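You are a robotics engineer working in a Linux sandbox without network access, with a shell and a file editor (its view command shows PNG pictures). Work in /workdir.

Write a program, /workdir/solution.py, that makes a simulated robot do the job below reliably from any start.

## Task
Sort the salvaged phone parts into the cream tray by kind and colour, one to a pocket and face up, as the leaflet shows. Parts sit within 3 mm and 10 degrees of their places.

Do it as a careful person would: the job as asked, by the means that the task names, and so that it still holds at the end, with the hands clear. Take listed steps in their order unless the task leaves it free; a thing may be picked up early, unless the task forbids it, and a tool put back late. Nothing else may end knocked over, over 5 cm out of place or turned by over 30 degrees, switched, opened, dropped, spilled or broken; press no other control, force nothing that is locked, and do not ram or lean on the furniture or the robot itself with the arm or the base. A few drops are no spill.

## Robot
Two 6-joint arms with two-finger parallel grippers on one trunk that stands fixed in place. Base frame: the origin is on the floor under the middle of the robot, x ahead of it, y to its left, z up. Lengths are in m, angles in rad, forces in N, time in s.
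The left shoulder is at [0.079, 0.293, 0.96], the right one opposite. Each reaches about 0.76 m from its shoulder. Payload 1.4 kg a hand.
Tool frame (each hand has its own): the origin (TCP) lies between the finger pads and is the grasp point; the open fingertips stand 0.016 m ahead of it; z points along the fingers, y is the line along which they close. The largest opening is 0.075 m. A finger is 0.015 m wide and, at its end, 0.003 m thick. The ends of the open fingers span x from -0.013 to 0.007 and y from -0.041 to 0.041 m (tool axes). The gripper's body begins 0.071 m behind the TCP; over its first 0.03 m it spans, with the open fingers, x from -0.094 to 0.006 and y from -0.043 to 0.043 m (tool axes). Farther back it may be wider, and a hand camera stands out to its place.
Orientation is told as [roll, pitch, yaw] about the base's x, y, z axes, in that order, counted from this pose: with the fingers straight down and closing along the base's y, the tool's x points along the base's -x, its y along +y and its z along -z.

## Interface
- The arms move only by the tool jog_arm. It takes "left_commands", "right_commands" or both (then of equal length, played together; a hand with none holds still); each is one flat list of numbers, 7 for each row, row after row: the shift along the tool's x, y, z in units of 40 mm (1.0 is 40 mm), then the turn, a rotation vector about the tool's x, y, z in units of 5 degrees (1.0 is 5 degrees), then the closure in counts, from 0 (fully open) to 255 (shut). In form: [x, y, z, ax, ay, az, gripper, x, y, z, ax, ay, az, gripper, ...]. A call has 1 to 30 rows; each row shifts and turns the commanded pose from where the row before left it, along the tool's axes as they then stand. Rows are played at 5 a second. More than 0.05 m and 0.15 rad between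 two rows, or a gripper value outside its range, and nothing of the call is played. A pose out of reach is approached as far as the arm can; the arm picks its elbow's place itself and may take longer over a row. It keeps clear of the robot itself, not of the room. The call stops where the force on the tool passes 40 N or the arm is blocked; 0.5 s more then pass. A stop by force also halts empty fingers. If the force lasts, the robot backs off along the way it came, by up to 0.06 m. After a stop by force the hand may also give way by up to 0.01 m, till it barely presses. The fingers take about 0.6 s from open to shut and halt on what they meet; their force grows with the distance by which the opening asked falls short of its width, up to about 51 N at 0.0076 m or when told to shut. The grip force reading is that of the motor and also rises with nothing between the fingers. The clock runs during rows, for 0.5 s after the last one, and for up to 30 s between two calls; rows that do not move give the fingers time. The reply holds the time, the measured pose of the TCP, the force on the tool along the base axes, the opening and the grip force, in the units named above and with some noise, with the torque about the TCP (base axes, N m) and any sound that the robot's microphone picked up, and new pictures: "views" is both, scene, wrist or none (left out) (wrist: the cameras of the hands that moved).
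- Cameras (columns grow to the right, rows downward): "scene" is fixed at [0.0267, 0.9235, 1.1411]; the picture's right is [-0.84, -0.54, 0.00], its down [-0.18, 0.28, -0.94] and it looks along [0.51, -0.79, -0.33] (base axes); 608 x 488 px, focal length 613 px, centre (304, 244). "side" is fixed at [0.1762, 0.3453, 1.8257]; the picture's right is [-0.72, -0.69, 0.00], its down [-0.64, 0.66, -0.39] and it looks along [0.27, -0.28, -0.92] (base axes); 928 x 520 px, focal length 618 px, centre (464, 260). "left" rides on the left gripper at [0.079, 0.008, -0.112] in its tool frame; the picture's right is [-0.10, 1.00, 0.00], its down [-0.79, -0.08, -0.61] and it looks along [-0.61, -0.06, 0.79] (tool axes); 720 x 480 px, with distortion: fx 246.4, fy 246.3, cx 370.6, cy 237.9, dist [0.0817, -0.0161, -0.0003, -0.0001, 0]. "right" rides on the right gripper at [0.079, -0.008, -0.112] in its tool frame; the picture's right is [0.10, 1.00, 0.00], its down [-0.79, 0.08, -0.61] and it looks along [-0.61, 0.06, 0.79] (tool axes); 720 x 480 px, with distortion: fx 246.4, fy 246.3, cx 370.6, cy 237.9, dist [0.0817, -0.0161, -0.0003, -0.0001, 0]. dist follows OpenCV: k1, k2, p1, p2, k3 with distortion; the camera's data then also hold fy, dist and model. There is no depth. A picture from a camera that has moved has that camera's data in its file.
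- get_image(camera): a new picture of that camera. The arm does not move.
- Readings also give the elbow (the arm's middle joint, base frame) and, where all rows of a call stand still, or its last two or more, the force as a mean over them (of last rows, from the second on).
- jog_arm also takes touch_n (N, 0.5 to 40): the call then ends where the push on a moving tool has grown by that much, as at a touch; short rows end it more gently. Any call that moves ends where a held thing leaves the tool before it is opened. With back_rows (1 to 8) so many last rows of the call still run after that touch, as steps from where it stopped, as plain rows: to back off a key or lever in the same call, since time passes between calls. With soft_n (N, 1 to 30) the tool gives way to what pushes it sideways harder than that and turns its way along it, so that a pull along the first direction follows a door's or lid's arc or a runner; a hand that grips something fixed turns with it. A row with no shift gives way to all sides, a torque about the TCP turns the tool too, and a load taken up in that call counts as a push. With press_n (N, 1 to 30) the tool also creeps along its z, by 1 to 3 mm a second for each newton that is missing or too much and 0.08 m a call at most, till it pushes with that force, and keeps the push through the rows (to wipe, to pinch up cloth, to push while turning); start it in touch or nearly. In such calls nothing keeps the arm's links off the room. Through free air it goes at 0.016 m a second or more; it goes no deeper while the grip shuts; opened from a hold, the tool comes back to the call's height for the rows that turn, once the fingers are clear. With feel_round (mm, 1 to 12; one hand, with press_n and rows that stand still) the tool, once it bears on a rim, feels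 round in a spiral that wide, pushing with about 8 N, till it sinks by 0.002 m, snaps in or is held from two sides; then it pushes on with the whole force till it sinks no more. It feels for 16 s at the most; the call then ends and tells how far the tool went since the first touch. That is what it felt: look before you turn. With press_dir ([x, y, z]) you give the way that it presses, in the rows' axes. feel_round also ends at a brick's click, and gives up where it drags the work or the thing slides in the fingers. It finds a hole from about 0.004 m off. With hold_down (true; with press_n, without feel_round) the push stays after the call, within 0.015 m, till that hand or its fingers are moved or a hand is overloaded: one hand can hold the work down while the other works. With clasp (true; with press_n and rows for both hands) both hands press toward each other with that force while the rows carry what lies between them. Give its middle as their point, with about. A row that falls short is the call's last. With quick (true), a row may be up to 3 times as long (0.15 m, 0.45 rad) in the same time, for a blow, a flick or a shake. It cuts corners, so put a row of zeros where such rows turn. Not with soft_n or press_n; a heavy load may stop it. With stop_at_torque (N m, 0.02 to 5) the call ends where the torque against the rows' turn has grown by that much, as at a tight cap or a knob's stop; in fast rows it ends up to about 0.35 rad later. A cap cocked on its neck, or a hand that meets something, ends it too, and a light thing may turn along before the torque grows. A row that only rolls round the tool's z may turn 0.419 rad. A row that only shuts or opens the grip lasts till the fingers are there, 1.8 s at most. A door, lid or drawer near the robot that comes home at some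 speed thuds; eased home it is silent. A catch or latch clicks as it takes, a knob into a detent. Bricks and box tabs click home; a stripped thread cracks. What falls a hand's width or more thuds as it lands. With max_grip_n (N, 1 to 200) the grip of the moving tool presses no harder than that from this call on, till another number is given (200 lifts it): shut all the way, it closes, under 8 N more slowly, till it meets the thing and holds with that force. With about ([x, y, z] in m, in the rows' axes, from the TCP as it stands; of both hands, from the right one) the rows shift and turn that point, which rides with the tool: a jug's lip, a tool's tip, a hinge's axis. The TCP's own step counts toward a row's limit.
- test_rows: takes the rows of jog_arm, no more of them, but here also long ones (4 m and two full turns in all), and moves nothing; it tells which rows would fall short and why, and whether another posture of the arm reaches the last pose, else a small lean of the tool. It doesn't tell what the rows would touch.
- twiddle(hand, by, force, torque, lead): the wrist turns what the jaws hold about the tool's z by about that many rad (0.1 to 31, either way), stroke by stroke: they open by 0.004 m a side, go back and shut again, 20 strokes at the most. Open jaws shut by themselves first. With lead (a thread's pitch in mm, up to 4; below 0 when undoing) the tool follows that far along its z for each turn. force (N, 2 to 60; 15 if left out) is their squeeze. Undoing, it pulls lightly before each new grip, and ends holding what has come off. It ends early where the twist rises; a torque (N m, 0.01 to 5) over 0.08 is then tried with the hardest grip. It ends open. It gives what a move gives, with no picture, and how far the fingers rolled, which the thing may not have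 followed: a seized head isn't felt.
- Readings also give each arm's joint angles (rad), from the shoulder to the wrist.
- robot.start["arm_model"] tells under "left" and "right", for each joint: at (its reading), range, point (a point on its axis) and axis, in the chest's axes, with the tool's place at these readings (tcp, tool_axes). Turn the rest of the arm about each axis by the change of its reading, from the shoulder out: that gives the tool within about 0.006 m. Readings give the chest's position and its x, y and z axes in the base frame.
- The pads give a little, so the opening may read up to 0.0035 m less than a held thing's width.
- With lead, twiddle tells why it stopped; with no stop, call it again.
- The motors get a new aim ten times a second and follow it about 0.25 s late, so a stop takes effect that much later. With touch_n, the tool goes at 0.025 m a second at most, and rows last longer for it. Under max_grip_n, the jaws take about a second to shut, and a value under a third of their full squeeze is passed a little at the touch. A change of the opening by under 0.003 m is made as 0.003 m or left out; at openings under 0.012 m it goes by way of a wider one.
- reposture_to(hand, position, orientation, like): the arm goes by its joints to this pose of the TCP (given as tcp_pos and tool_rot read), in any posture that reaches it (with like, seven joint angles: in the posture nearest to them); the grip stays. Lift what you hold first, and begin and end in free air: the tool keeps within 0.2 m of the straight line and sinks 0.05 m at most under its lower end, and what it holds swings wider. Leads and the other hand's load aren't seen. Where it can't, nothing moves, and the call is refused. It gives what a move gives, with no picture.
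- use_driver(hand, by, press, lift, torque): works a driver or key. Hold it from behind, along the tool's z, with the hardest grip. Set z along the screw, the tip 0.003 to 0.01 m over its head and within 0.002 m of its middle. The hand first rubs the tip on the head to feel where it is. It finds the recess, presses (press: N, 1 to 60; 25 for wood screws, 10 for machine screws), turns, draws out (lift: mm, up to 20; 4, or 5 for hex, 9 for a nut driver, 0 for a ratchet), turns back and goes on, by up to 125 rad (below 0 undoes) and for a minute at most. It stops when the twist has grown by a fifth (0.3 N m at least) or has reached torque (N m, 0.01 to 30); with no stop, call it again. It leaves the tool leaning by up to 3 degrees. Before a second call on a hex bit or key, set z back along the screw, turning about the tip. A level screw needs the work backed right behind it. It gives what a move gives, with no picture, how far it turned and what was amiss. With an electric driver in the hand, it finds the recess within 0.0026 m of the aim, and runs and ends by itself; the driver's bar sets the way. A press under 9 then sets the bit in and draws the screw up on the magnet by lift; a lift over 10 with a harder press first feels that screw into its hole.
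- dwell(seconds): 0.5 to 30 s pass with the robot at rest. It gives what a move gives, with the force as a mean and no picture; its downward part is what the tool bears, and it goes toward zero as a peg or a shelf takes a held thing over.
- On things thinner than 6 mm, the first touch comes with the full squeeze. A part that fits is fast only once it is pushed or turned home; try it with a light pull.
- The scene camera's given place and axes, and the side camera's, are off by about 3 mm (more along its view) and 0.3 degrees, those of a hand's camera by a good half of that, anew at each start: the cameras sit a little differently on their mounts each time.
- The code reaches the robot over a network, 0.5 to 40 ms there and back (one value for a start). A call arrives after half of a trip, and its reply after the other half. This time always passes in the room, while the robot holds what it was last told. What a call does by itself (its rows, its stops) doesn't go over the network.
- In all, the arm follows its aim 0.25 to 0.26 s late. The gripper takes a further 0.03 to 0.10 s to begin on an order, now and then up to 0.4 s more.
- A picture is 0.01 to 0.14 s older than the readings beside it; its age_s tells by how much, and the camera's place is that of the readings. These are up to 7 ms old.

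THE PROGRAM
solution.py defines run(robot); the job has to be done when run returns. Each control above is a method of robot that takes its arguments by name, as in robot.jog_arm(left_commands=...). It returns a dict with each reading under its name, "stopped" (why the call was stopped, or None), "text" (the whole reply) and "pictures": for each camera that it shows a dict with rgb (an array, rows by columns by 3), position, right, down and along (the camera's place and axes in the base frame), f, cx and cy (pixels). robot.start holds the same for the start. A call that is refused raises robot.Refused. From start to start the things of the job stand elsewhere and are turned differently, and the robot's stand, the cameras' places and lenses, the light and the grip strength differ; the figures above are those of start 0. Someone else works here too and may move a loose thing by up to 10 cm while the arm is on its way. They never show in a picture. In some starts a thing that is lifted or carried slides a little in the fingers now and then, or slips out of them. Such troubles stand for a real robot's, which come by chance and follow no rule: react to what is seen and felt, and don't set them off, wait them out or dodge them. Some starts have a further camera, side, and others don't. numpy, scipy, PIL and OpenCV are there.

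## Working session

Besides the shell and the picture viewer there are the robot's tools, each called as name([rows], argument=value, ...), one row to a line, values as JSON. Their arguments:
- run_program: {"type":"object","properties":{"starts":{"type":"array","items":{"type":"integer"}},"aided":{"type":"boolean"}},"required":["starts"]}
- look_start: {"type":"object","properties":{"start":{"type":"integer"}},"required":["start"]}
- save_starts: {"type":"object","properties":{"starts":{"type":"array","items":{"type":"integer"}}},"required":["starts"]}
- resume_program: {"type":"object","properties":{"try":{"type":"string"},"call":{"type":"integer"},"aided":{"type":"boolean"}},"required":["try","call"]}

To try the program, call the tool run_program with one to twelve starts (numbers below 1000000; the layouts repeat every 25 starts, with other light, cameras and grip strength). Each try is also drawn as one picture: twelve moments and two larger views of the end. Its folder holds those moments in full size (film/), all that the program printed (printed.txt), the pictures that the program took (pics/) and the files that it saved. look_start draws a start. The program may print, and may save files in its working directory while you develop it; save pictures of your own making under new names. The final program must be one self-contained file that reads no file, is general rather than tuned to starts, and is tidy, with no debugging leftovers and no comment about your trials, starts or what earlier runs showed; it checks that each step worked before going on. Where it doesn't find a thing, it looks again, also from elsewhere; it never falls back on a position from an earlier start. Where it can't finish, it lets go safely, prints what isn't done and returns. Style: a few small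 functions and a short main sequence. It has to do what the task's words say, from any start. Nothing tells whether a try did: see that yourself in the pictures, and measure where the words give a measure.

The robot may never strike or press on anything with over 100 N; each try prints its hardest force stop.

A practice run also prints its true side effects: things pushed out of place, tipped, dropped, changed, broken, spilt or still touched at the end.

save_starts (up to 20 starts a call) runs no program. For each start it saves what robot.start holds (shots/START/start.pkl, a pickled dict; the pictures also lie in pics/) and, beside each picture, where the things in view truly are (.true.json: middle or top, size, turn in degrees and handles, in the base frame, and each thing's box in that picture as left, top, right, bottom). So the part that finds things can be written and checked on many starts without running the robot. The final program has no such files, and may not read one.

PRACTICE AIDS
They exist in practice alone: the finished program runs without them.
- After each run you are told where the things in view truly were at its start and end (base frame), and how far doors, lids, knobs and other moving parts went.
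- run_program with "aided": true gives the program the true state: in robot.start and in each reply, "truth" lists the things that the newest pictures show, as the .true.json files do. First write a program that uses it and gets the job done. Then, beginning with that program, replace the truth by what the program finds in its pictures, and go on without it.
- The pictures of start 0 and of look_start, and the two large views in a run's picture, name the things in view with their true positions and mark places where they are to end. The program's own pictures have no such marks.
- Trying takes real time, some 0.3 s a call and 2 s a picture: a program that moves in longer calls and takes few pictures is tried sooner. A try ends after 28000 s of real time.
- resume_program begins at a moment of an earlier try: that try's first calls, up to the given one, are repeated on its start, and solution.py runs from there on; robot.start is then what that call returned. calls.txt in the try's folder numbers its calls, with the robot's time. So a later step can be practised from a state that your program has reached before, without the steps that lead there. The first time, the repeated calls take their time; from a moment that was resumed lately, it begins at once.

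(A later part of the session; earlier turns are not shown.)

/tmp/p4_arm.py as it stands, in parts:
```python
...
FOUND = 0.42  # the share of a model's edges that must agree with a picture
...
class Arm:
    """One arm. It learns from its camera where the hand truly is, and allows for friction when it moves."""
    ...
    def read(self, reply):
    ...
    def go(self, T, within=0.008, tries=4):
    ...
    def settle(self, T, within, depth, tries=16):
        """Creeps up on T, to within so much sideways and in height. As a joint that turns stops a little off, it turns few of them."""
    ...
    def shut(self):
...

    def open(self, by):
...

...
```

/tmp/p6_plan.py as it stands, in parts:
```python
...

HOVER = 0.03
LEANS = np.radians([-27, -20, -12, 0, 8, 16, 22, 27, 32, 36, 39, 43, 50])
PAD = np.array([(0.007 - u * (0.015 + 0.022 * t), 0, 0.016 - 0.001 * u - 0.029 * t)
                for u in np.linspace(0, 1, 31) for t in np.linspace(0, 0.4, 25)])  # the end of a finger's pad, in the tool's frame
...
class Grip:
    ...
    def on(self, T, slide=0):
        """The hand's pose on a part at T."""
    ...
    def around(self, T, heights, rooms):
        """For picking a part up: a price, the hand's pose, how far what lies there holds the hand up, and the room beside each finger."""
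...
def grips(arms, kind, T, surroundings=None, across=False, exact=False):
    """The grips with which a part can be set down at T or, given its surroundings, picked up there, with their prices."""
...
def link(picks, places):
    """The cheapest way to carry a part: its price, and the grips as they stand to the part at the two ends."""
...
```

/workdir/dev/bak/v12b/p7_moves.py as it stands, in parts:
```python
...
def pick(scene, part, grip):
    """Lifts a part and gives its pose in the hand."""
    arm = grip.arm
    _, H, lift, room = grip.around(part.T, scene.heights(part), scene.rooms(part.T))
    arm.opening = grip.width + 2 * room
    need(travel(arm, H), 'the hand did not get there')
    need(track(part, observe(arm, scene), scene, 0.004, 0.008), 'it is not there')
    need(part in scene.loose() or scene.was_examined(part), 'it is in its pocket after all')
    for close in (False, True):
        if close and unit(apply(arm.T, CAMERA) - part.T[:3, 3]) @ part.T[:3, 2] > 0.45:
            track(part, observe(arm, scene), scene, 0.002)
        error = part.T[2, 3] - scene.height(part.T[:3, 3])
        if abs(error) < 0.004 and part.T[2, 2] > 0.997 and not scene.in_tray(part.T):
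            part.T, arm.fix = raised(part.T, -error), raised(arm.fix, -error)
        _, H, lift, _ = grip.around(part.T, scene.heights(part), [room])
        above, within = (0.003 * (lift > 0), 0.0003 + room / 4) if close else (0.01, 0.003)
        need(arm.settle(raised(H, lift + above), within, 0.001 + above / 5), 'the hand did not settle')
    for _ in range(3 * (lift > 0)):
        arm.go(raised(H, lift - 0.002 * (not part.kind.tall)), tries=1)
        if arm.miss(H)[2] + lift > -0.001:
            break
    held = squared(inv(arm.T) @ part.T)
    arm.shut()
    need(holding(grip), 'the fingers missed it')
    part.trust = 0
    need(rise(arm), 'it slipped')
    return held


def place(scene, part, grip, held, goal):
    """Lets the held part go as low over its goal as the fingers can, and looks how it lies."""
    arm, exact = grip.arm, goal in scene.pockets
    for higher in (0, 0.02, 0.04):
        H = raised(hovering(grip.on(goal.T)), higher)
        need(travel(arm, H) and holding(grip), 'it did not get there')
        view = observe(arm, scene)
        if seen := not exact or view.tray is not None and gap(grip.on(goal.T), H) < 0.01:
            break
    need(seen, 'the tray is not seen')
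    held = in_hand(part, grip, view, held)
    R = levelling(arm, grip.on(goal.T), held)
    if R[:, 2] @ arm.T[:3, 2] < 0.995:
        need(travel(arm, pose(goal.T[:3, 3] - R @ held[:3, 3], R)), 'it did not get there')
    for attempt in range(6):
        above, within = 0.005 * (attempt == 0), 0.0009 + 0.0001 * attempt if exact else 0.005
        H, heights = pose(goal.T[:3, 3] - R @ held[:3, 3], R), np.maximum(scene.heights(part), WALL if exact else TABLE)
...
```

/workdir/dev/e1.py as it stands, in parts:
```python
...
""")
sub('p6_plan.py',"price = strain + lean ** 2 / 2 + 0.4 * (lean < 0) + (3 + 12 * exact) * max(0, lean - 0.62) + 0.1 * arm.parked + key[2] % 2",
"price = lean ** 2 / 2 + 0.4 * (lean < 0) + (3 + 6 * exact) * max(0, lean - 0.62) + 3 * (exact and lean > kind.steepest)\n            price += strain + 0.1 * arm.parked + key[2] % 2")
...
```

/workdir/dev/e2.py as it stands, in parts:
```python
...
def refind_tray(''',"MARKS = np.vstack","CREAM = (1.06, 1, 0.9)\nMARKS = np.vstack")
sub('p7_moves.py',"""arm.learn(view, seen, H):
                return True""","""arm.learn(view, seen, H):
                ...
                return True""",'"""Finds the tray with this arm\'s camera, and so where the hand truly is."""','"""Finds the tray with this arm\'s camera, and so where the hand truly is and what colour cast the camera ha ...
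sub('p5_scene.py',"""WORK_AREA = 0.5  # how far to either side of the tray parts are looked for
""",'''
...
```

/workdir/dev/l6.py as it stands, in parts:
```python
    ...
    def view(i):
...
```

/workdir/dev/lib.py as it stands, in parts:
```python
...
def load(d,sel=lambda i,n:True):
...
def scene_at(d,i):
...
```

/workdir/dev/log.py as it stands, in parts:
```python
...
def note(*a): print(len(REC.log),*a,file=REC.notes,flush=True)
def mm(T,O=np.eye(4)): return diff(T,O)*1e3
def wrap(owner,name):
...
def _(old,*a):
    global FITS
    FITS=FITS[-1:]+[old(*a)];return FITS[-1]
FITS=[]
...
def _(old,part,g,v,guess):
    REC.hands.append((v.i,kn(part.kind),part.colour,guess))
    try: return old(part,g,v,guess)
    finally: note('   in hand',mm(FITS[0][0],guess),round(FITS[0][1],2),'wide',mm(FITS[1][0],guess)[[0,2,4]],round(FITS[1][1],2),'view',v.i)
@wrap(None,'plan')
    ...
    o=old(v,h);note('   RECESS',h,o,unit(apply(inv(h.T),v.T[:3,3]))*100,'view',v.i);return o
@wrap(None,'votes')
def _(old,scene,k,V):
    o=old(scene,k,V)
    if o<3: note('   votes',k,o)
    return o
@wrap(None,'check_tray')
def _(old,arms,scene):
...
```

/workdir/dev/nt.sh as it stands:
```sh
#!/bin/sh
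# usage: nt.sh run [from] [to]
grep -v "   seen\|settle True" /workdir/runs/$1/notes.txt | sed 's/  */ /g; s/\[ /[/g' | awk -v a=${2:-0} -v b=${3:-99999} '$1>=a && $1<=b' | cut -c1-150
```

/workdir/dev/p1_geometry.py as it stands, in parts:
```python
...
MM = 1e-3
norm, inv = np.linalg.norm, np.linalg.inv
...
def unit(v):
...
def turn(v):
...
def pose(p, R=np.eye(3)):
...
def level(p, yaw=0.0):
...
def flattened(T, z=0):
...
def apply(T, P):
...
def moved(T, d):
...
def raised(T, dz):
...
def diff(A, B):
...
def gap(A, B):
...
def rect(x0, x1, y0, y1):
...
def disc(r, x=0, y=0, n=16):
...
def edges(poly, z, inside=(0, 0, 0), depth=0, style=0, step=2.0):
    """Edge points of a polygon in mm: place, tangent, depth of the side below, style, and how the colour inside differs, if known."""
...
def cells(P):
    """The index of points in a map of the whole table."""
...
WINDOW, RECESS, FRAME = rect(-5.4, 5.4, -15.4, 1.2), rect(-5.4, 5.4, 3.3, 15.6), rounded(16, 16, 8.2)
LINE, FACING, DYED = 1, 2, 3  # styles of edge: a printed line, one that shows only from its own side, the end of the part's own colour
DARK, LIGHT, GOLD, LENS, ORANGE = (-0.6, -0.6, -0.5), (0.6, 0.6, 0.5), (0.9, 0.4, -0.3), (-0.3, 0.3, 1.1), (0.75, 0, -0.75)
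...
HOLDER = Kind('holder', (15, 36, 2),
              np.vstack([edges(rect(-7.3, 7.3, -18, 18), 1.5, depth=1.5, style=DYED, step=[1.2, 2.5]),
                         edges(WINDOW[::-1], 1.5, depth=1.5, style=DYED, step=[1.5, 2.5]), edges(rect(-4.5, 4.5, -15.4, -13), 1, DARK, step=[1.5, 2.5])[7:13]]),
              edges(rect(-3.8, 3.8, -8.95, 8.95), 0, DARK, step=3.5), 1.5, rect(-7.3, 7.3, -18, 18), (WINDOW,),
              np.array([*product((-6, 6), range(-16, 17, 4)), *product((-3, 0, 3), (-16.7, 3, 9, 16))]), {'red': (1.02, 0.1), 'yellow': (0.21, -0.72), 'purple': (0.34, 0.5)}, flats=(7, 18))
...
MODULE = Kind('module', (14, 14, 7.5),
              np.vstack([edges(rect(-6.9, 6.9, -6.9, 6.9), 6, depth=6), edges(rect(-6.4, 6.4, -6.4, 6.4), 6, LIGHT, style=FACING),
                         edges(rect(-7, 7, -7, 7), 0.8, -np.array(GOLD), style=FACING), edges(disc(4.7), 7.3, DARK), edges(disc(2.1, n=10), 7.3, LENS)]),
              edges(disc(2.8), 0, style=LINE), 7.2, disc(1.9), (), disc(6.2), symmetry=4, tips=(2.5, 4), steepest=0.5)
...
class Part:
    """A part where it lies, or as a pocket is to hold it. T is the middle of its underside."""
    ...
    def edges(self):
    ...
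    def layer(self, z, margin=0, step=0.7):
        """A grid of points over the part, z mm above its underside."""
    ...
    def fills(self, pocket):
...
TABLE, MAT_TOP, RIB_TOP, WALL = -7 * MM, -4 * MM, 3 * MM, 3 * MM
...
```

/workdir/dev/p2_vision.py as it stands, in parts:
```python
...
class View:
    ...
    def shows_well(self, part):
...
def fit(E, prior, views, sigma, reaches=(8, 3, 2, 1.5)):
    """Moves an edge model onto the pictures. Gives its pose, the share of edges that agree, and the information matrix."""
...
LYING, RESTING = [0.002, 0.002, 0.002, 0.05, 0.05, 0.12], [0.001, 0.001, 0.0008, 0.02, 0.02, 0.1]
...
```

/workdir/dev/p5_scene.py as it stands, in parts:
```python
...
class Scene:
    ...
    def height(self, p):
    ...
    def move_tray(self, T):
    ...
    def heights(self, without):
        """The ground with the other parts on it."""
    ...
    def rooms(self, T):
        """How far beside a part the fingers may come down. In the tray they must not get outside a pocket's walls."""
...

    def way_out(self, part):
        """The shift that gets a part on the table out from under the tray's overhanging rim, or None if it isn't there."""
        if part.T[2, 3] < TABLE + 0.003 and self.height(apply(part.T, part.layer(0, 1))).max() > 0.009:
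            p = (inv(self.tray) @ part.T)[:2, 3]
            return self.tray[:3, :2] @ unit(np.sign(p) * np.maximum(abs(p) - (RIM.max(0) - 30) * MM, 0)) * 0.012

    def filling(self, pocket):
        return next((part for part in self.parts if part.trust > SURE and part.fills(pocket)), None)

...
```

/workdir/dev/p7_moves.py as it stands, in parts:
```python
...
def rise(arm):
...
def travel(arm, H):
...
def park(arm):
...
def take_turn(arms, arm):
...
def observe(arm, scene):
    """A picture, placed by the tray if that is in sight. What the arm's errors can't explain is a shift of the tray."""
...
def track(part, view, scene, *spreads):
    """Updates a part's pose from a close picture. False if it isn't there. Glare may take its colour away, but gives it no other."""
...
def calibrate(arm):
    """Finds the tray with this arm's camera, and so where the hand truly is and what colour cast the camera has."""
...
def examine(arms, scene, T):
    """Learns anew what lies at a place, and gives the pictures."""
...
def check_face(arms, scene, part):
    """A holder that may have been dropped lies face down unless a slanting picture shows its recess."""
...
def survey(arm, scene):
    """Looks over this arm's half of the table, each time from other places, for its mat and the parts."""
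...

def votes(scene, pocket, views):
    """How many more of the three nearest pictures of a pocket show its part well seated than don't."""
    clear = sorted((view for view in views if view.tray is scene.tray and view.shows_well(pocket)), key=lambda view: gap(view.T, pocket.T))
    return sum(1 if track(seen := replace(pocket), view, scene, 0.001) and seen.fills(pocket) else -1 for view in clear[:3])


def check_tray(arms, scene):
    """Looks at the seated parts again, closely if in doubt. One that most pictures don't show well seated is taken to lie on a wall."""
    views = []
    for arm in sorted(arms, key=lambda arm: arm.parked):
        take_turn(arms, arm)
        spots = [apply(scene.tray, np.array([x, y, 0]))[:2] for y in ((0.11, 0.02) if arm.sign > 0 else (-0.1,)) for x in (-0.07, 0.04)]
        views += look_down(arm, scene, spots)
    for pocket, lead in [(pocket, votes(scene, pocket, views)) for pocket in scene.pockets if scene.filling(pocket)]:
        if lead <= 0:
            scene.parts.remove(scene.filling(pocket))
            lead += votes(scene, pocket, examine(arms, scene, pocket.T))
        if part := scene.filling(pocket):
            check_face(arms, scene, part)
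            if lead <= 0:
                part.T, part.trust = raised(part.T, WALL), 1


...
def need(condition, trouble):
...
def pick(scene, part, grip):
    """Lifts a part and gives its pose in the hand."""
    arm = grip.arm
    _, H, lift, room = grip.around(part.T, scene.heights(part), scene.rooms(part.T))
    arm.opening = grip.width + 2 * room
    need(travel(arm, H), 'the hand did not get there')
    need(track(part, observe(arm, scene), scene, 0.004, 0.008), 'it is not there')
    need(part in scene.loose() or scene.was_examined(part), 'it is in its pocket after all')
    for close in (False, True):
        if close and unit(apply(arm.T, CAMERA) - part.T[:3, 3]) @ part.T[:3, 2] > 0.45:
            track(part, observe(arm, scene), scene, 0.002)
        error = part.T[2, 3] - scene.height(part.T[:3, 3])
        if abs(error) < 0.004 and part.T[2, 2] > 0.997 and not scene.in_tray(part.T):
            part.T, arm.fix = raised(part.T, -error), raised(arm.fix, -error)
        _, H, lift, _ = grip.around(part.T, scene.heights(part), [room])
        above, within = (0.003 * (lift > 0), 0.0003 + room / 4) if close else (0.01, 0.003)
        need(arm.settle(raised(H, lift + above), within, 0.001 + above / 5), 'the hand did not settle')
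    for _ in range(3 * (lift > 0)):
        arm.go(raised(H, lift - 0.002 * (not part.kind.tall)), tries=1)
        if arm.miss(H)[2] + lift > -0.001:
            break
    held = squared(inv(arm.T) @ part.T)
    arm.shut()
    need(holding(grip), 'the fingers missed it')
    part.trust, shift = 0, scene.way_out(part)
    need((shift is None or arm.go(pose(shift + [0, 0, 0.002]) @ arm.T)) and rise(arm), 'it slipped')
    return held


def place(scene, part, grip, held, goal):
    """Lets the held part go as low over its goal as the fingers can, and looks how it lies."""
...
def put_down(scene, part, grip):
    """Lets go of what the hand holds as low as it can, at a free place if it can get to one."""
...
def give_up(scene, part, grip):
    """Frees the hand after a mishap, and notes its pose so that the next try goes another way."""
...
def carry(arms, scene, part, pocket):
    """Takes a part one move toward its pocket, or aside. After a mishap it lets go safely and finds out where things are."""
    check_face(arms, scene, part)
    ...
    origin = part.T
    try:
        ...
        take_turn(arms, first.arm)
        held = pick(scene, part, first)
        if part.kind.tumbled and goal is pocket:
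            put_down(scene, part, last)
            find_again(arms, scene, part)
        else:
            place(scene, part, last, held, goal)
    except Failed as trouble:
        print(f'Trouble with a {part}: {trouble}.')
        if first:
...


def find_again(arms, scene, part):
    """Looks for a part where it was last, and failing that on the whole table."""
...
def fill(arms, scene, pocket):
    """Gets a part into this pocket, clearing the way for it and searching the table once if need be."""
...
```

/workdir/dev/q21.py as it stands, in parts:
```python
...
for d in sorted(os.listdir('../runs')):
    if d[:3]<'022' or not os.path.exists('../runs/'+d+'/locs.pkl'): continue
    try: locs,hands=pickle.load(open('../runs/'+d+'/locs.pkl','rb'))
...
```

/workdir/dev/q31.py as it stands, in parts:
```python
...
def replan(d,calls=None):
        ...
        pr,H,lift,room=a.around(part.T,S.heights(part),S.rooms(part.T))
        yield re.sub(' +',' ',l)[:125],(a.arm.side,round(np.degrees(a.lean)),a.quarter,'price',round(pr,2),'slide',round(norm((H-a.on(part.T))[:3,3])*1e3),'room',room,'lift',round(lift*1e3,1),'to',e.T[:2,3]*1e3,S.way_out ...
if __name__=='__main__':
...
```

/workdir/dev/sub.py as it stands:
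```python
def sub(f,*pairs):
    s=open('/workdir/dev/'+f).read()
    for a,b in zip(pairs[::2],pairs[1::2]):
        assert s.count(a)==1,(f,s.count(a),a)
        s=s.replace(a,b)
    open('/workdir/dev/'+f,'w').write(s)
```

View /workdir/dev/m1.png

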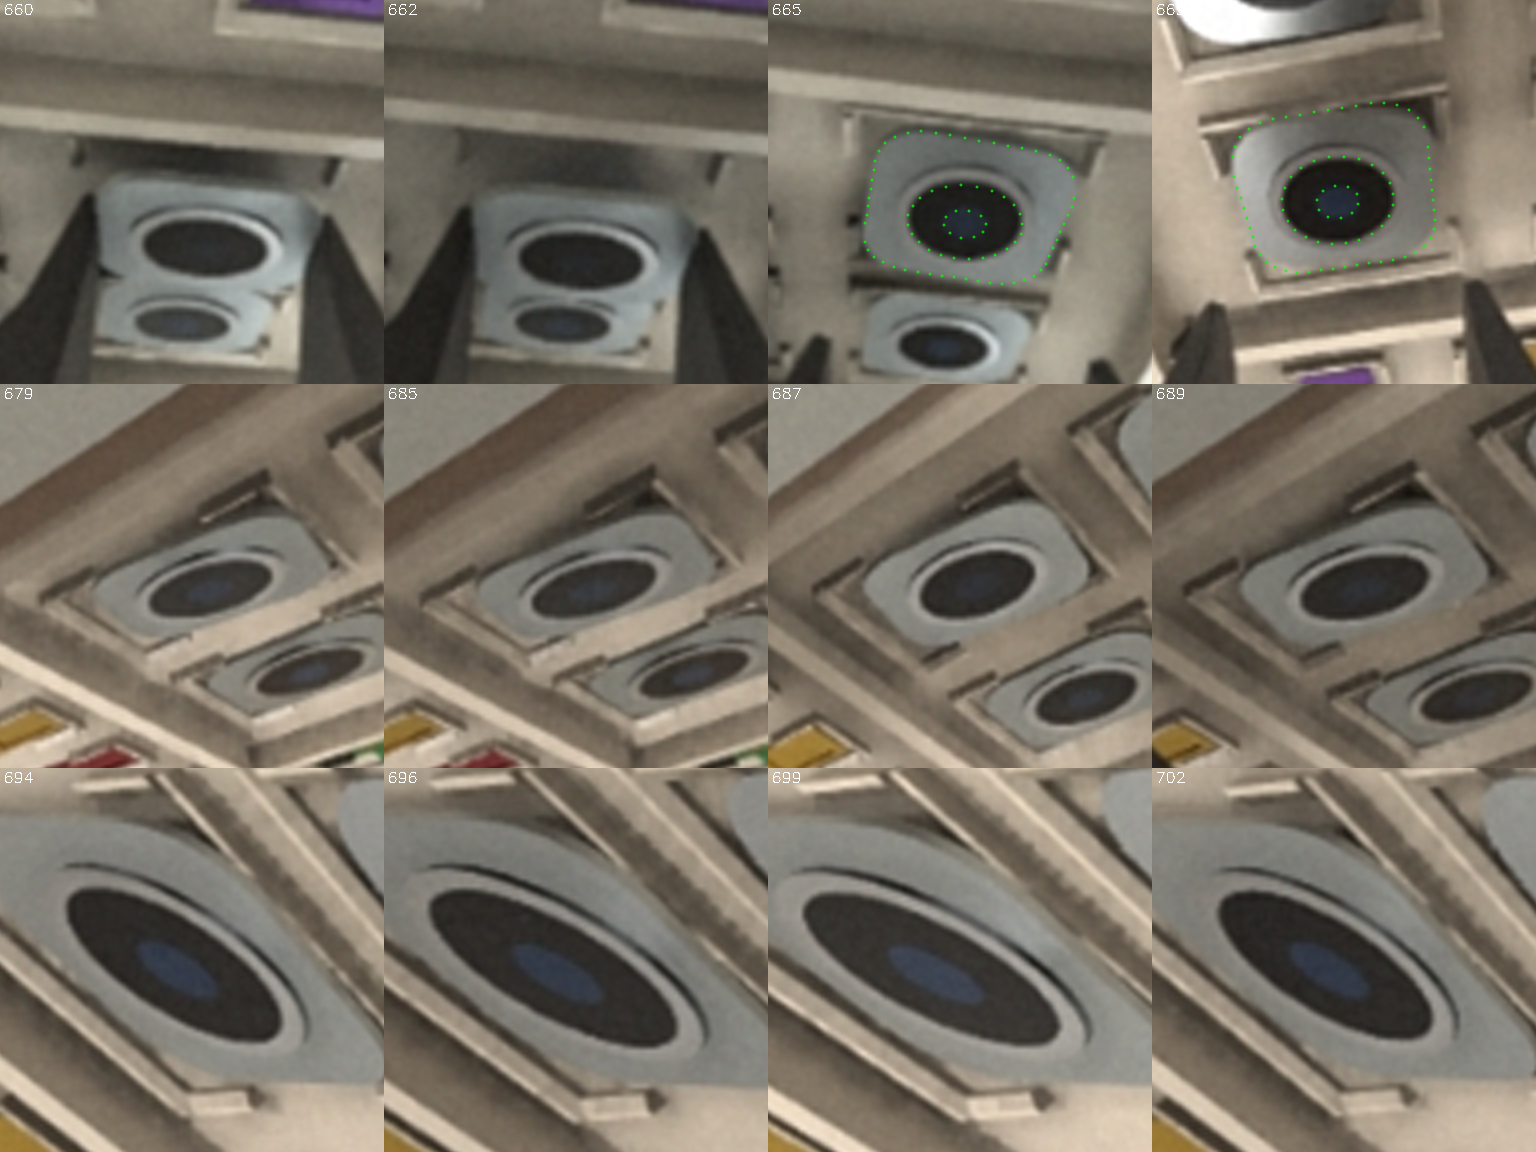

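```bash
cd /workdir/dev; cat > q37.py <<'E'
from lib import *
import re
from multiprocessing import Pool
def joint(pocket,V):
    fits=[]
    for t in [(0,0),*disc(0.09,n=4)@turn([0,0,np.pi/4])[:2,:2]]:
        T=pocket.T@pose([0,0,0.0015*(norm(t)>0)],turn([*t,0]))
        fits.append(fit(pocket.edges,T,V,[.002,.002,.002,.06,.06,.06],(5,3,2,1.5))[:2])
    return max(fits,key=lambda f:f[1])
def one(d):
    N=open('../runs/'+d+'/notes.txt').read().split('\n')
    a=[int(l.split()[0]) for l in N if ' CHECK' in l][-1]
    S=scene_at(d,a);mv=[l for l in N if 'TRAY MOVED' in l]
    if mv: S.move_tray(moved(np.eye(4),np.array(list(map(float,mv[-1].split('[')[1].split(']')[0].split())))*MM))
    V=load(d,lambda i,n:a<=i<=a+15);out=[]
    for k in S.pockets:
        W=sorted((v for v in V if v.share and v.share>FOUND and v.shows_well(k)),key=lambda v:gap(v.T,k.T))[:4]
        if not W: out.append((d,str(k),0,np.zeros(6),0));continue
        T,s=joint(k,W);out.append((d,str(k),len(W),diff(inv(k.T)@T,np.eye(4))*1e3,s))
    return out
if __name__=='__main__':
    D=[d.split('/')[-1] for p in sys.argv[1:] for d in sorted(glob.glob('../runs/'+p))]
    with Pool(2) as P: R=sum(P.map(one,D),[])
    for n in ('board','holder','bezel','module'):
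        A=np.array([r[3] for r in R if n in r[1]]);print(n,len(A),'mean',A.mean(0)[:5],'std',A.std(0)[:5])
        for r in sorted([r for r in R if n in r[1]],key=lambda r:-norm(r[3][3:5]))[:4]: print('   tilt',*r[:4],round(r[4],2))
        for r in sorted([r for r in R if n in r[1]],key=lambda r:-r[3][2])[:4]: print('   z',*r[:4],round(r[4],2))
E
export OMP_NUM_THREADS=1 OPENBLAS_NUM_THREADS=1; time python q37.py '037*' '035_start9[134]' '035_start87'
```

```text
board 72 mean [-0.  -0.1  0.1  4.5  0.5] std [0.5 0.5 0.2 5.5 6.2]
   tilt 037_start102 green board 4 [ -0.1   0.4   0.   27.   16.2 -10. ] 0.66
   tilt 037_start100 black board 3 [  0.7  -1.2  -0.1   4.4 -20.9 -31.7] 0.62
   tilt 035_start87 black board 4 [ 0.5  0.8  0.  15.1 13.5 13.5] 0.66
   tilt 037_start102 black board 4 [-0.1 -0.1 -0.1 14.  12.2 21.6] 0.62
   z 037_start103 black board 4 [  0.5  -0.7   0.5   0.8   6.  -16. ] 0.65
   z 035_start94 blue board 4 [ -0.5  -0.8   0.5  -0.7 -10.5 -11.6] 0.65
   z 037_start124 black board 4 [0.1 0.1 0.4 9.4 0.8 1.7] 0.64
   z 037_start104 green board 3 [ 0.2 -0.5  0.4 -3.7 -3.6  9.1] 0.79
holder 72 mean [ -0.5  -0.1   0.5  -5.3 -29.4] std [ 0.5  0.5  0.3 14.5 18.7]
   tilt 037_start104 yellow holder 2 [  0.   -0.4   0.3 -31.8 -62.9  -2. ] 0.76
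   tilt 037_start105 yellow holder 3 [ -0.3  -0.2   0.3  -5.1 -69.2  16.9] 0.7
   tilt 037_start102 yellow holder 3 [ -0.2   0.5   0.5  22.4 -62.3  17. ] 0.62
   tilt 037_start105 yellow holder 3 [ -0.5  -0.1   0.1 -17.2 -62.8   4. ] 0.72
   z 037_start124 yellow holder 3 [ -1.1   1.    1.3  23.3 -19.7  15.4] 0.66
   z 035_start91 purple holder 3 [ -0.3   0.5   1.2  10.9 -39.1 -24.9] 0.71
   z 037_start103 yellow holder 4 [ -1.4   0.9   1.2  11.7 -21.4  47.1] 0.52
   z 037_start100 red holder 4 [ -1.9  -0.1   1.1  -4.  -22.4 -18.1] 0.63
bezel 48 mean [-0.1 -0.  -0.2  5.8  7.8] std [ 0.7  0.6  0.3 26.9 11.1]
   tilt 037_start103 bezel 3 [ -0.4   2.1   1.5  43.2  64.8 -82. ] 0.57
   tilt 037_start102 bezel 3 [-0.1 -0.3 -0.8 70.9 20.4 18.8] 0.67
   tilt 035_start94 bezel 4 [  0.2  -1.   -0.1 -47.6  -3.9  18.9] 0.56
   tilt 037_start124 bezel 3 [ 0.3 -0.2 -0.2 46.   9.4 36.2] 0.62
   z 037_start103 bezel 3 [ -0.4   2.1   1.5  43.2  64.8 -82. ] 0.57
   z 037_start104 bezel 4 [  0.3  -0.4   0.1 -22.2  -6.  -28.5] 0.74
   z 037_start105 bezel 4 [  0.4  -0.5   0.1  -5.7 -10.6 -23.3] 0.7
   z 035_start93 bezel 4 [-0.4 -0.2  0.1 25.8  9.7 15.8] 0.75
module 48 mean [  0.1  -0.2   0.3   8.  -15.8] std [ 0.8  0.6  0.2 31.2 41.2]
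   tilt 035_start94 module 4 [ -0.6   0.1   0.3 104.5  58.6 -15. ] 0.57
   tilt 035_start94 module 4 [-2.4 -0.6  0.6 39.  81.6 32.8] 0.55
   tilt 037_start124 module 4 [  0.1  -0.2   0.4   5.2 -84.2 -17.8] 0.68
   tilt 037_start102 module 3 [ -0.2  -0.5   0.5 -72.2 -41.4 -36.1] 0.65
   z 035_start94 module 4 [-2.4 -0.6  0.6 39.  81.6 32.8] 0.55
   z 037_start124 module 3 [  0.9  -0.1   0.6  11.2 -34.1 -18. ] 0.7
   z 037_start104 module 4 [ -0.1  -0.9   0.6 -35.9 -26.5   5.8] 0.69
   z 037_start102 module 3 [ -0.8  -1.4   0.5 -44.3 -12.9  -9.9] 0.7
real	0m11.202s
user	0m20.769s
sys	0m0.290s
```

```bash
cd /workdir/dev; cat > q38.py <<'E'
from lib import *
from multiprocessing import Pool
def model(z):
    return np.vstack([edges(rect(-7.3, 7.3, -18, 18), z, depth=z, style=DYED, step=[1.2, 2.5]),
                         edges(WINDOW[::-1], z, depth=z, style=DYED, step=[1.5, 2.5]), edges(rect(-4.5, 4.5, -15.4, -13), 1, DARK, step=[1.5, 2.5])[7:13]])
def one(d):
    locs,_=pickle.load(open('../runs/'+d+'/locs.pkl','rb'));L=[l for l in locs if l[1]=='holder' and l[6]>.4 and l[4]>.0015];V={v.i:v for v in load(d,lambda i,n:i in [l[0] for l in L])};out=[]
    for i,k,c,T0,sp,T,s in L:
        row=[]
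        for z in (1.2,1.5,1.8,2.0,2.2):
            HOLDER.edges=model(z);p=Part(HOLDER,c,T);S,sh,_=fit(p.edges,raised(T,0),[V[i]],LYING,(5,3,2,1.5));row+=[sh,(S-T)[2,3]*1e3+T[2,3]*1e3-min((-7,0,3),key=lambda g:abs(g-T[2,3]*1e3))]
        out.append([abs(T[2,3])<.0015]+row)
    return out
with Pool(2) as P: R=np.array(sum(P.map(one,[d.split('/')[-1] for d in sorted(glob.glob('../runs/037*'))]),[]))
np.set_printoptions(precision=3)
for t in (0,1): print(t,(R[:,0]==t).sum(),R[R[:,0]==t,1::2].mean(0),R[R[:,0]==t,2::2].mean(0))
E
export OMP_NUM_THREADS=1 OPENBLAS_NUM_THREADS=1; time python q38.py
cat > q39.py <<'E'
from q37 import *
def emp(d):
    S=Scene();V=load(d,lambda i,n:3<i<50);out=[]
    for k in S.pockets:
        W=sorted((v for v in V if v.share and v.share>FOUND and v.shows_well(k)),key=lambda v:gap(v.T,k.T))[:4]
        if W: T,s=joint(k,W);out.append((d,str(k),len(W),diff(inv(k.T)@T,np.eye(4))*1e3,s))
    return out
D=[d.split('/')[-1] for d in sorted(glob.glob('../runs/037*'))]
with Pool(2) as P: R=sum(P.map(one,D),[]);E=sum(P.map(emp,D),[])
np.set_printoptions(precision=2)
for n in ('board','holder','bezel','module'):
    print(n,'seated',np.sort([r[4] for r in R if n in r[1]])[:6],'empty',np.sort([r[4] for r in E if n in r[1]])[-6:],'views',np.bincount([r[2] for r in R if n in r[1]]))
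E
python q39.py
```

```text
0 172 [0.845 0.835 0.8   0.776 0.756] [ 0.281 -0.003 -0.285 -0.474 -0.65 ]
1 49 [0.724 0.721 0.708 0.695 0.678] [1.284 1.045 0.851 0.681 0.392]
board seated [0.54 0.55 0.57 0.59 0.59 0.6 ] empty [0.34 0.34 0.34 0.36 0.36 0.36] views [ 0  0  0  7 41]
holder seated [0.52 0.56 0.59 0.6  0.6  0.61] empty [0.19 0.2  0.21 0.22 0.22 0.23] views [ 0  0  2 22 24]
bezel seated [0.57 0.57 0.62 0.62 0.62 0.65] empty [0.3  0.3  0.3  0.3  0.3  0.31] views [ 0  0  1 12 19]
module seated [0.56 0.57 0.58 0.6  0.62 0.63] empty [0.38 0.39 0.39 0.41 0.42 0.42] views [ 0  0  4 12 16]
real	0m6.125s
user	0m10.618s
sys	0m0.459s
```

```bash
cd /workdir/dev; python - <<'E'
from sub import sub
s=open('p7_moves.py').read()
a=s.index('def votes(');b=s.index('def check_tray(')
s=s[:a]+'''def sits_well(scene, pocket, views):
    """Whether the nearest pictures of a pocket, taken together, show its part down on the floor. A holder reads a little high there."""
    views = sorted((view for view in views if view.tray is scene.tray and view.shows_well(pocket)), key=lambda view: gap(view.T, pocket.T))[:4]
    if len(views) < 2:
        return False
    starts = [pocket.T] + [pocket.T @ pose([0, 0, WALL / 2], turn(tilt)) for tilt in 0.09 * np.r_[np.eye(3)[:2], -np.eye(3)[:2]]]
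    T, share, _ = max((fit(pocket.edges, T, views, LYING, (5, 3, 2, 1.5)) for T in starts), key=lambda f: f[1])
    return share > 0.47 and replace(pocket, T=flattened(T)).fills(pocket) and T[2, 3] < (0.0015 if pocket.kind is HOLDER else 0.001)


'''+s[b:]
open('p7_moves.py','w').write(s)
sub('p7_moves.py',"One that most pictures don't show well seated is taken to lie on a wall.","One that doesn't sit well is taken to lie on a wall.",
'''    for pocket, lead in [(pocket, votes(scene, pocket, views)) for pocket in scene.pockets if scene.filling(pocket)]:
        if lead <= 0:
            scene.parts.remove(scene.filling(pocket))
            lead += votes(scene, pocket, examine(arms, scene, pocket.T))
        if part := scene.filling(pocket):
            check_face(arms, scene, part)
            if lead <= 0:
''','''    for pocket, well in [(pocket, sits_well(scene, pocket, views)) for pocket in scene.pockets if scene.filling(pocket)]:
        if not well:
            scene.parts.remove(scene.filling(pocket))
            well = sits_well(scene, pocket, views + examine(arms, scene, pocket.T))
        if part := scene.filling(pocket):
            check_face(arms, scene, part)
            if not well:
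''')
sub('log.py',"""@wrap(None,'votes')
def _(old,scene,k,V):
    o=old(scene,k,V)
    if o<3: note('   votes',k,o)
    return o
""","""@wrap(None,'sits_well')
def _(old,scene,k,V):
    o=old(scene,k,V);f=max(FITS,key=lambda f:f[1])
    note('   sits',k,'WELL' if o else 'BADLY',mm(f[0],k.T),round(f[1],2))
    return o
""","FITS=FITS[-1:]+[old(*a)]","FITS=FITS[-4:]+[old(*a)]","mm(FITS[0][0],guess),round(FITS[0][1],2),'wide',mm(FITS[1][0],guess)[[0,2,4]],round(FITS[1][1],2)","mm(FITS[-2][0],guess),round(FITS[-2][1],2),'wide',mm(FITS[-1][0],guess)[[0,2,4]],round(FITS[-1][1],2)")
E
./nt.sh 037_start124 640 770; python l14.py 037_start124 72 386 0 645 760
```

```text
641 obs 0.66 [-0.9 -0.8 1.3]
641 in hand [0.7 0. 0.4 -0.5 -12.1 2.7] 0.63 wide [1.3 -0.4 -2.4] 0.62 view 640
643 obs 0.7 [-0.4 -0.6 1.5]
646 obs 0.67 [-0.6 -0.6 0.9]
646 RELEASE module [-0.2 0. 2.1 -18.4 -13.2 1564.9] tip z 5.5
649 obs 0.63 [-0.8 -0.5 0.6]
649 locate module black share 0.69 moved [0.2 -0.2 0. 6.3] z 0.0 tilt 0.3 | loc 0.63 [-0.8 -0.5 0.6] view 648
649 LIES module [-0.1 -0.2 0. -3.1 -3.9 1571.3] seated
649 PLAN module [73.9 385.4 -4. 0.8 -5.3 301. ] 0.61 ('left', 27, 0, 0) to [-18.1 96.8 2.4] s 0.7
651 locate module black share 0.73 moved [-1.4 0.9 0.1 -48.7] z -3.8 tilt 0.4 | loc None view 650
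653 locate module black share 0.64 moved [-0.5 -0.9 -0.1 57.7] z -4.1 tilt 0.2 | loc None view 652
657 shut 0.0 tip [69.9 384.2 4.8]
657 FAILED the fingers missed it
658 shut 0.0 tip [69.9 384.3 4.8]
659 EXAMINE [69.9 384.3 0. ]
666 refind False share 0.41 0.8 s view 665
666 there module [15.6 422.3 -4.6 -215.2 -133.4 1149.6] 0.72 False
666 there module [73. 387.2 -4.2 -1.9 -3.2 261.7] 0.6 False
666 PLAN module [73. 387.2 -4.2 -1.9 -3.2 261.7] 0.6 ('left', 22, 0, 0) to [-18.1 96.8 2.4] s 0.6
668 locate module black share 0.77 moved [-0.3 -0.2 0.1 28. ] z -4.0 tilt 0.3 | loc None view 667
670 locate module black share 0.67 moved [0.4 -0.7 -0.3 6.8] z -4.3 tilt 0.4 | loc None view 669
673 shut 0.0 tip [71.9 386.6 4.6]
673 FAILED the fingers missed it
674 shut 0.0 tip [71.9 386.6 4.6]
675 EXAMINE [71.9 386.6 0. ]
682 refind False share 0.4 1.0 s view 681
682 there module [15.6 422.3 -4.6 -215.2 -133.4 1149.6] 0.72 False
682 there module [73.5 386.6 -4.1 -6.1 -8.9 269.5] 0.53 False
682 PLAN module [73.5 386.6 -4.1 -6.1 -8.9 269.5] 0.53 ('left', 27, 0, 0) to [-18.1 96.8 2.4] s 1.0
684 locate module black share 0.75 moved [1. 0.4 -0.1 19.4] z -4.2 tilt 0.7 | loc None view 683
686 locate module black share 0.66 moved [-1.2 -0.6 -0.1 21.5] z -4.1 tilt 0.3 | loc None view 685
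691 shut 0.0 tip [71.6 384. 5.8]
691 FAILED the fingers missed it
692 shut 0.0 tip [71.6 384. 5.8]
693 EXAMINE [71.6 384. 0. ]
700 refind False share 0.33 0.7 s view 699
700 there module [15.6 422.3 -4.6 -215.2 -133.4 1149.6] 0.72 False
700 there module [76.5 385.9 -3.8 -4.9 -4.1 125.1] 0.62 False
700 PLAN module [76.5 385.9 -3.8 -4.9 -4.1 125.1] 0.62 ('left', 27, 0, 0) to [-18.1 96.8 2.4] s 0.5
702 locate module black share 0.7 moved [-0.3 -0. -0.3 33.7] z -4.1 tilt 0.3 | loc None view 701
704 locate module black share 0.68 moved [1.3 -0.1 -0.1 17.7] z -4.1 tilt 0.3 | loc None view 703
707 shut 7.6 tip [75.9 386.8 4.5]
707 FAILED the fingers missed it
708 shut 7.6 tip [75.8 386.8 4.5]
709 EXAMINE [75.8 386.8 0. ]
716 refind False share 0.35 1.4 s view 715
716 there module [15.6 422.3 -4.6 -215.2 -133.4 1149.6] 0.72 False
716 there module [76.4 386.4 -4.5 -7.5 -5. -76.1] 0.6 False
716 PLAN module [76.4 386.4 -4.5 -7.5 -5. -76.1] 0.6 ('left', 27, 0, 0) to [-18.1 96.8 2.4] s 0.6
718 locate module black share 0.76 moved [0.2 0.3 0.7 49.5] z -3.8 tilt 0.4 | loc None view 717
721 locate module black share 0.69 moved [0. -0.2 0.1 -7. ] z -3.9 tilt 0.4 | loc None view 720
725 shut 0.0 tip [74.7 389.9 4.7]
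725 FAILED the fingers missed it
726 shut 0.0 tip [74.7 389.9 4.7]
727 EXAMINE [74.7 389.9 0. ]
734 refind False share 0.36 1.2 s view 733
734 there module [15.6 422.3 -4.6 -215.2 -133.4 1149.6] 0.72 False
734 there module [76.5 389. -4. -10.4 2.8 1519.8] 0.56 False
734 PLAN module [76.5 389. -4. -10.4 2.8 1519.8] 0.56 ('left', 22, 3, 0) to [-18.1 96.8 2.4] s 0.5
736 locate module black share 0.73 moved [-0.3 0.4 -0.1 51.5] z -4.1 tilt 0.5 | loc None view 735
738 locate module black share 0.7 moved [-0.1 -0.3 0. -10.5] z -4.0 tilt 0.3 | loc None view 737
741 shut 0.0 tip [74.5 390.2 4.9]
741 FAILED the fingers missed it
742 shut 0.0 tip [74.5 390.2 5. ]
743 EXAMINE [74.5 390.2 0. ]
750 refind False share 0.37 0.7 s view 749
750 there module [15.6 422.3 -4.6 -215.2 -133.4 1149.6] 0.72 False
750 there module [77.1 389.8 -4.1 -5.3 1.8 1527.2] 0.6 False
750 PLAN module [77.1 389.8 -4.1 -5.3 1.8 1527.2] 0.6 ('left', 27, 3, 0) to [-18.1 96.8 2.4] s 0.5
752 locate module black share 0.77 moved [-0.3 0.4 0.1 25.6] z -4.0 tilt 0.5 | loc None view 751
754 locate module black share 0.64 moved [0.3 -0.5 -0.1 4. ] z -4.1 tilt 0.1 | loc None view 753
761 shut 13.2 tip [71.9 389.7 -3.5]
764 obs 0.6 [-0.8 -0.7 0.1]
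764 in hand [-0.2 -0.1 0. -0.8 -14.6 1.3] 0.48 wide [-1.1 1.2 -40.8] 0.49 view 763
767 obs 0.6 [-0.7 -0.7 0.2]
769 obs 0.62 [-0.4 -1.1 0.9]
769 RELEASE module [0.7 -0.6 7.5 1.6 -1.3 1572. ] tip z 7.6
```

View /workdir/dev/m1.png

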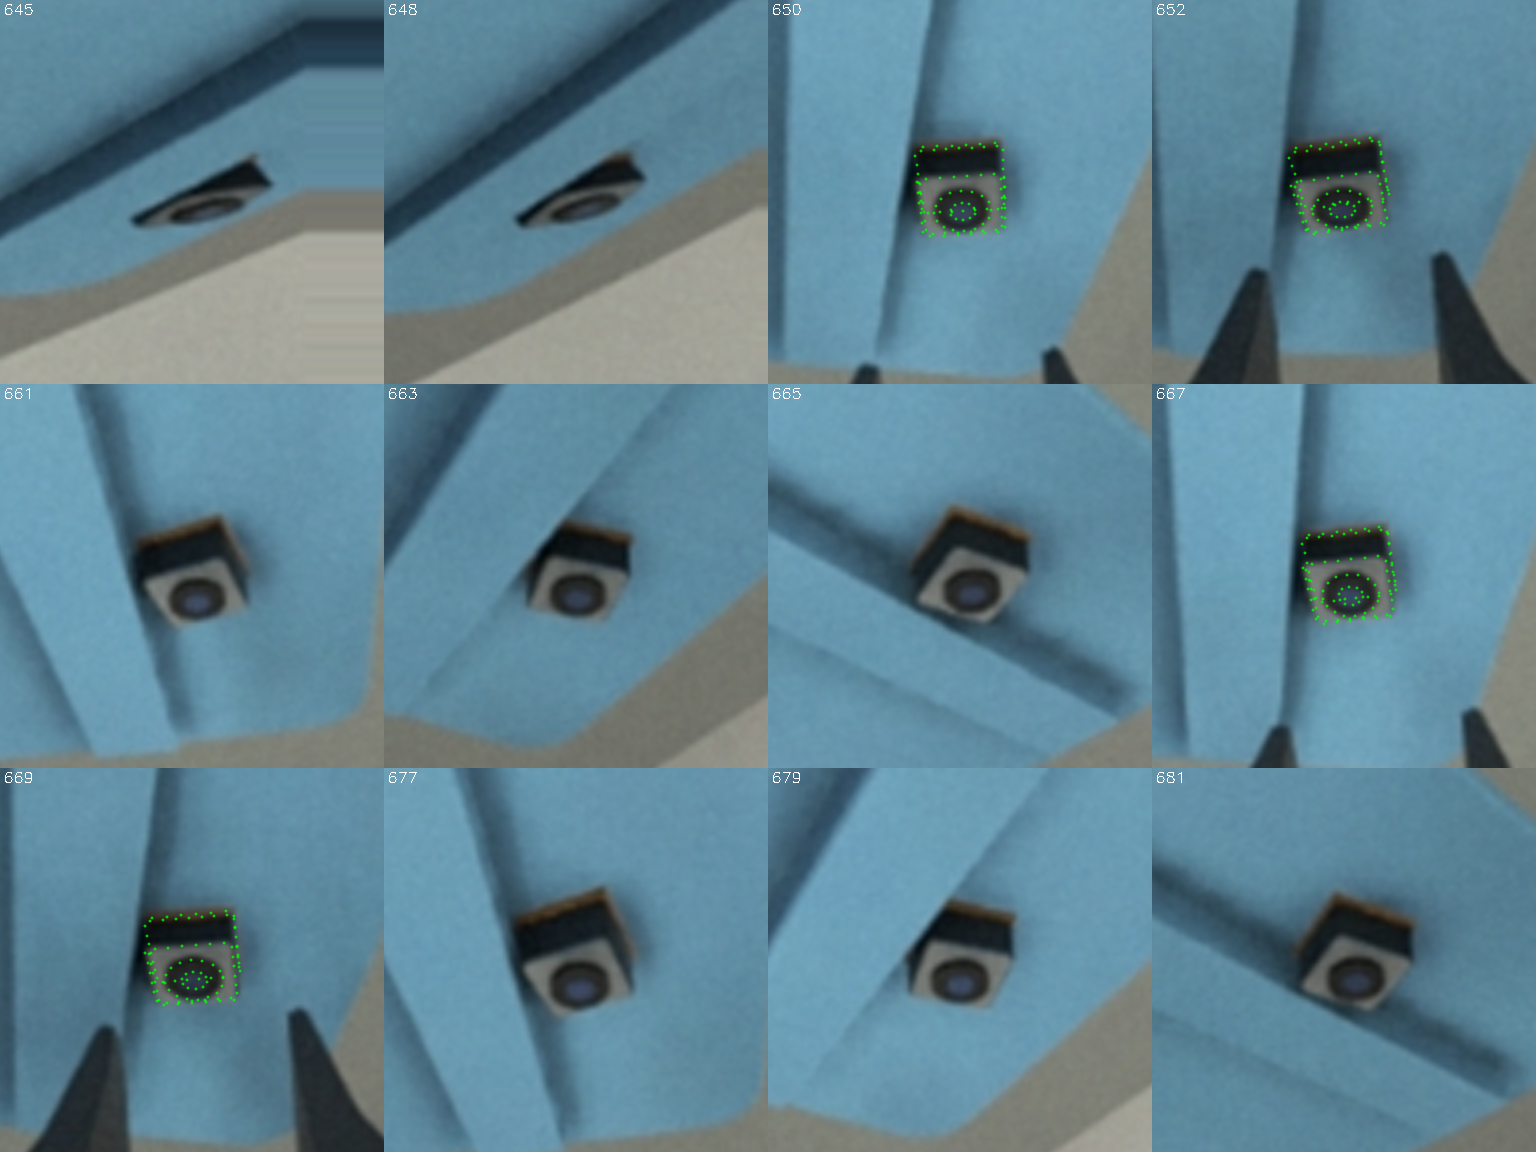

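```bash
cd /workdir/dev; python - <<'E'
from sub import sub
s=open('p5_scene.py').read()
a=s.index('    def way_out(');b=s.index('    def filling(')
s=s[:a]+'''    def under_rim(self, part):
        return part.T[2, 3] < TABLE + 0.003 and self.height(apply(part.T, part.layer(0, 1))).max() > 0.009

    def way_out(self, part):
        """A short level shift that takes a part away from the higher things round it."""
        near = part.layer(0, 8) @ part.T[:3, :3].T
        return -0.012 * unit(np.maximum(self.heights(part)[cells(near + part.T[:3, 3])] - part.T[2, 3], 0) ** 2 @ near * [1, 1, 0])

'''+s[b:]
open('p5_scene.py','w').write(s)
sub('p7_moves.py','''    part.trust, shift = 0, scene.way_out(part)
    need((shift is None or arm.go(pose(shift + [0, 0, 0.002]) @ arm.T)) and rise(arm), 'it slipped')
    return held
''','''    part.trust = 0
    need((not scene.under_rim(part) or arm.go(pose(scene.way_out(part)) @ raised(arm.T, 0.002))) and rise(arm), 'it slipped')
    return held


def draw_out(scene, part, grip):
    """Draws a module that the fingers can't get round toward open ground, with their shut tips resting lightly on it."""
    arm, shift = grip.arm, scene.way_out(part)
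    arm.opening = grip.width + 0.01
    need(travel(arm, grip.on(part.T)), 'the hand did not get there')
    need(track(part, observe(arm, scene), scene, 0.004, 0.008), 'it is not there')
    H = pose(-shift / 6) @ raised(grip.on(part.T), (part.kind.size[2] - part.kind.tips[0]) * MM)
    arm.shut()
    need(arm.settle(raised(H, 0.004), 0.001, 0.002), 'the hand did not settle')
    for share in (0, 0.5, 1):
        arm.go(pose(share * shift) @ raised(H, -0.004), tries=1)
    rise(arm)
    arm.open(grip.width + 0.01)
    part.T = pose(shift / 2) @ part.T
    need(track(part, observe(arm, scene), scene, 0.004, 0.008), 'it is not where it was drawn')
''','''        held = pick(scene, part, first)
        if part.kind.tumbled and goal is pocket:
            put_down(scene, part, last)
            find_again(arms, scene, part)
        else:
            place(scene, part, last, held, goal)
''','''        if part.kind.tall and first.around(part.T, scene.heights(part), scene.rooms(part.T))[0] > HEMMED_IN:
            draw_out(scene, part, first)
        elif part.kind.tumbled and goal is pocket:
            pick(scene, part, first)
            put_down(scene, part, last)
            find_again(arms, scene, part)
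        else:
            place(scene, part, last, pick(scene, part, first), goal)
''')
sub('p6_plan.py',"HOVER = 0.03\n","HOVER = 0.03\nHEMMED_IN = 5  # the price of a grip at which the fingers would close above a module\n")
E
cat >> log.py <<'E'
@wrap(None,'draw_out')
def _(old,scene,part,grip):
    T=part.T;note('DRAW',mm(T)[:3],scene.way_out(part)*1e3);old(scene,part,grip);note('   DRAWN',mm(part.T,T))
E
cat > corner.py <<'E'


def run(robot):
    scene, arms = Scene(), [Arm(robot, side) for side in ('left', 'right')]
    for arm in arms:
        take_turn(arms, arm)
        calibrate(arm)
        survey(arm, scene)
    scene.surveys += 1
    for pocket in scene.pockets[-4:]:
        fill(arms, scene, pocket)
    for x, y, yaw in ((-94, 152, 0.1), (9.5, 152, 0), (94, 50, 0), (9.5, 85, 0.05), (-94, -152, 0), (33, -50, 0), (-94, 85, 0)):
        pocket = scene.pockets[-1]
        part = scene.filling(pocket)
        if not part: break
        goal = replace(part, T=scene.tray @ level([x * MM, y * MM, 0], yaw))
        scene.examined.append(part.T)
        _, first, last = link(grips(arms, MODULE, part.T, (scene.heights(part), (0.002,))), grips(arms, MODULE, goal.T))
        note('SETUP', x, y, first is not None)
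        if first is None: continue
        try:
            take_turn(arms, first.arm)
            held = pick(scene, part, first)
            goal.T = raised(goal.T, 0.0)
            scene.pockets.append(goal)
            try: place(scene, part, last, held, goal)
            finally: scene.pockets.pop()
        except Failed:
            give_up(scene, part, last)
            find_again(arms, scene, part)
        fill(arms, scene, pocket)
    for arm in arms:
        park(arm)
E
sed -i 's/S.way_out(part)/S.under_rim(part)/' q31.py; sh build.sh corner.py
```

```text
(no output)
```

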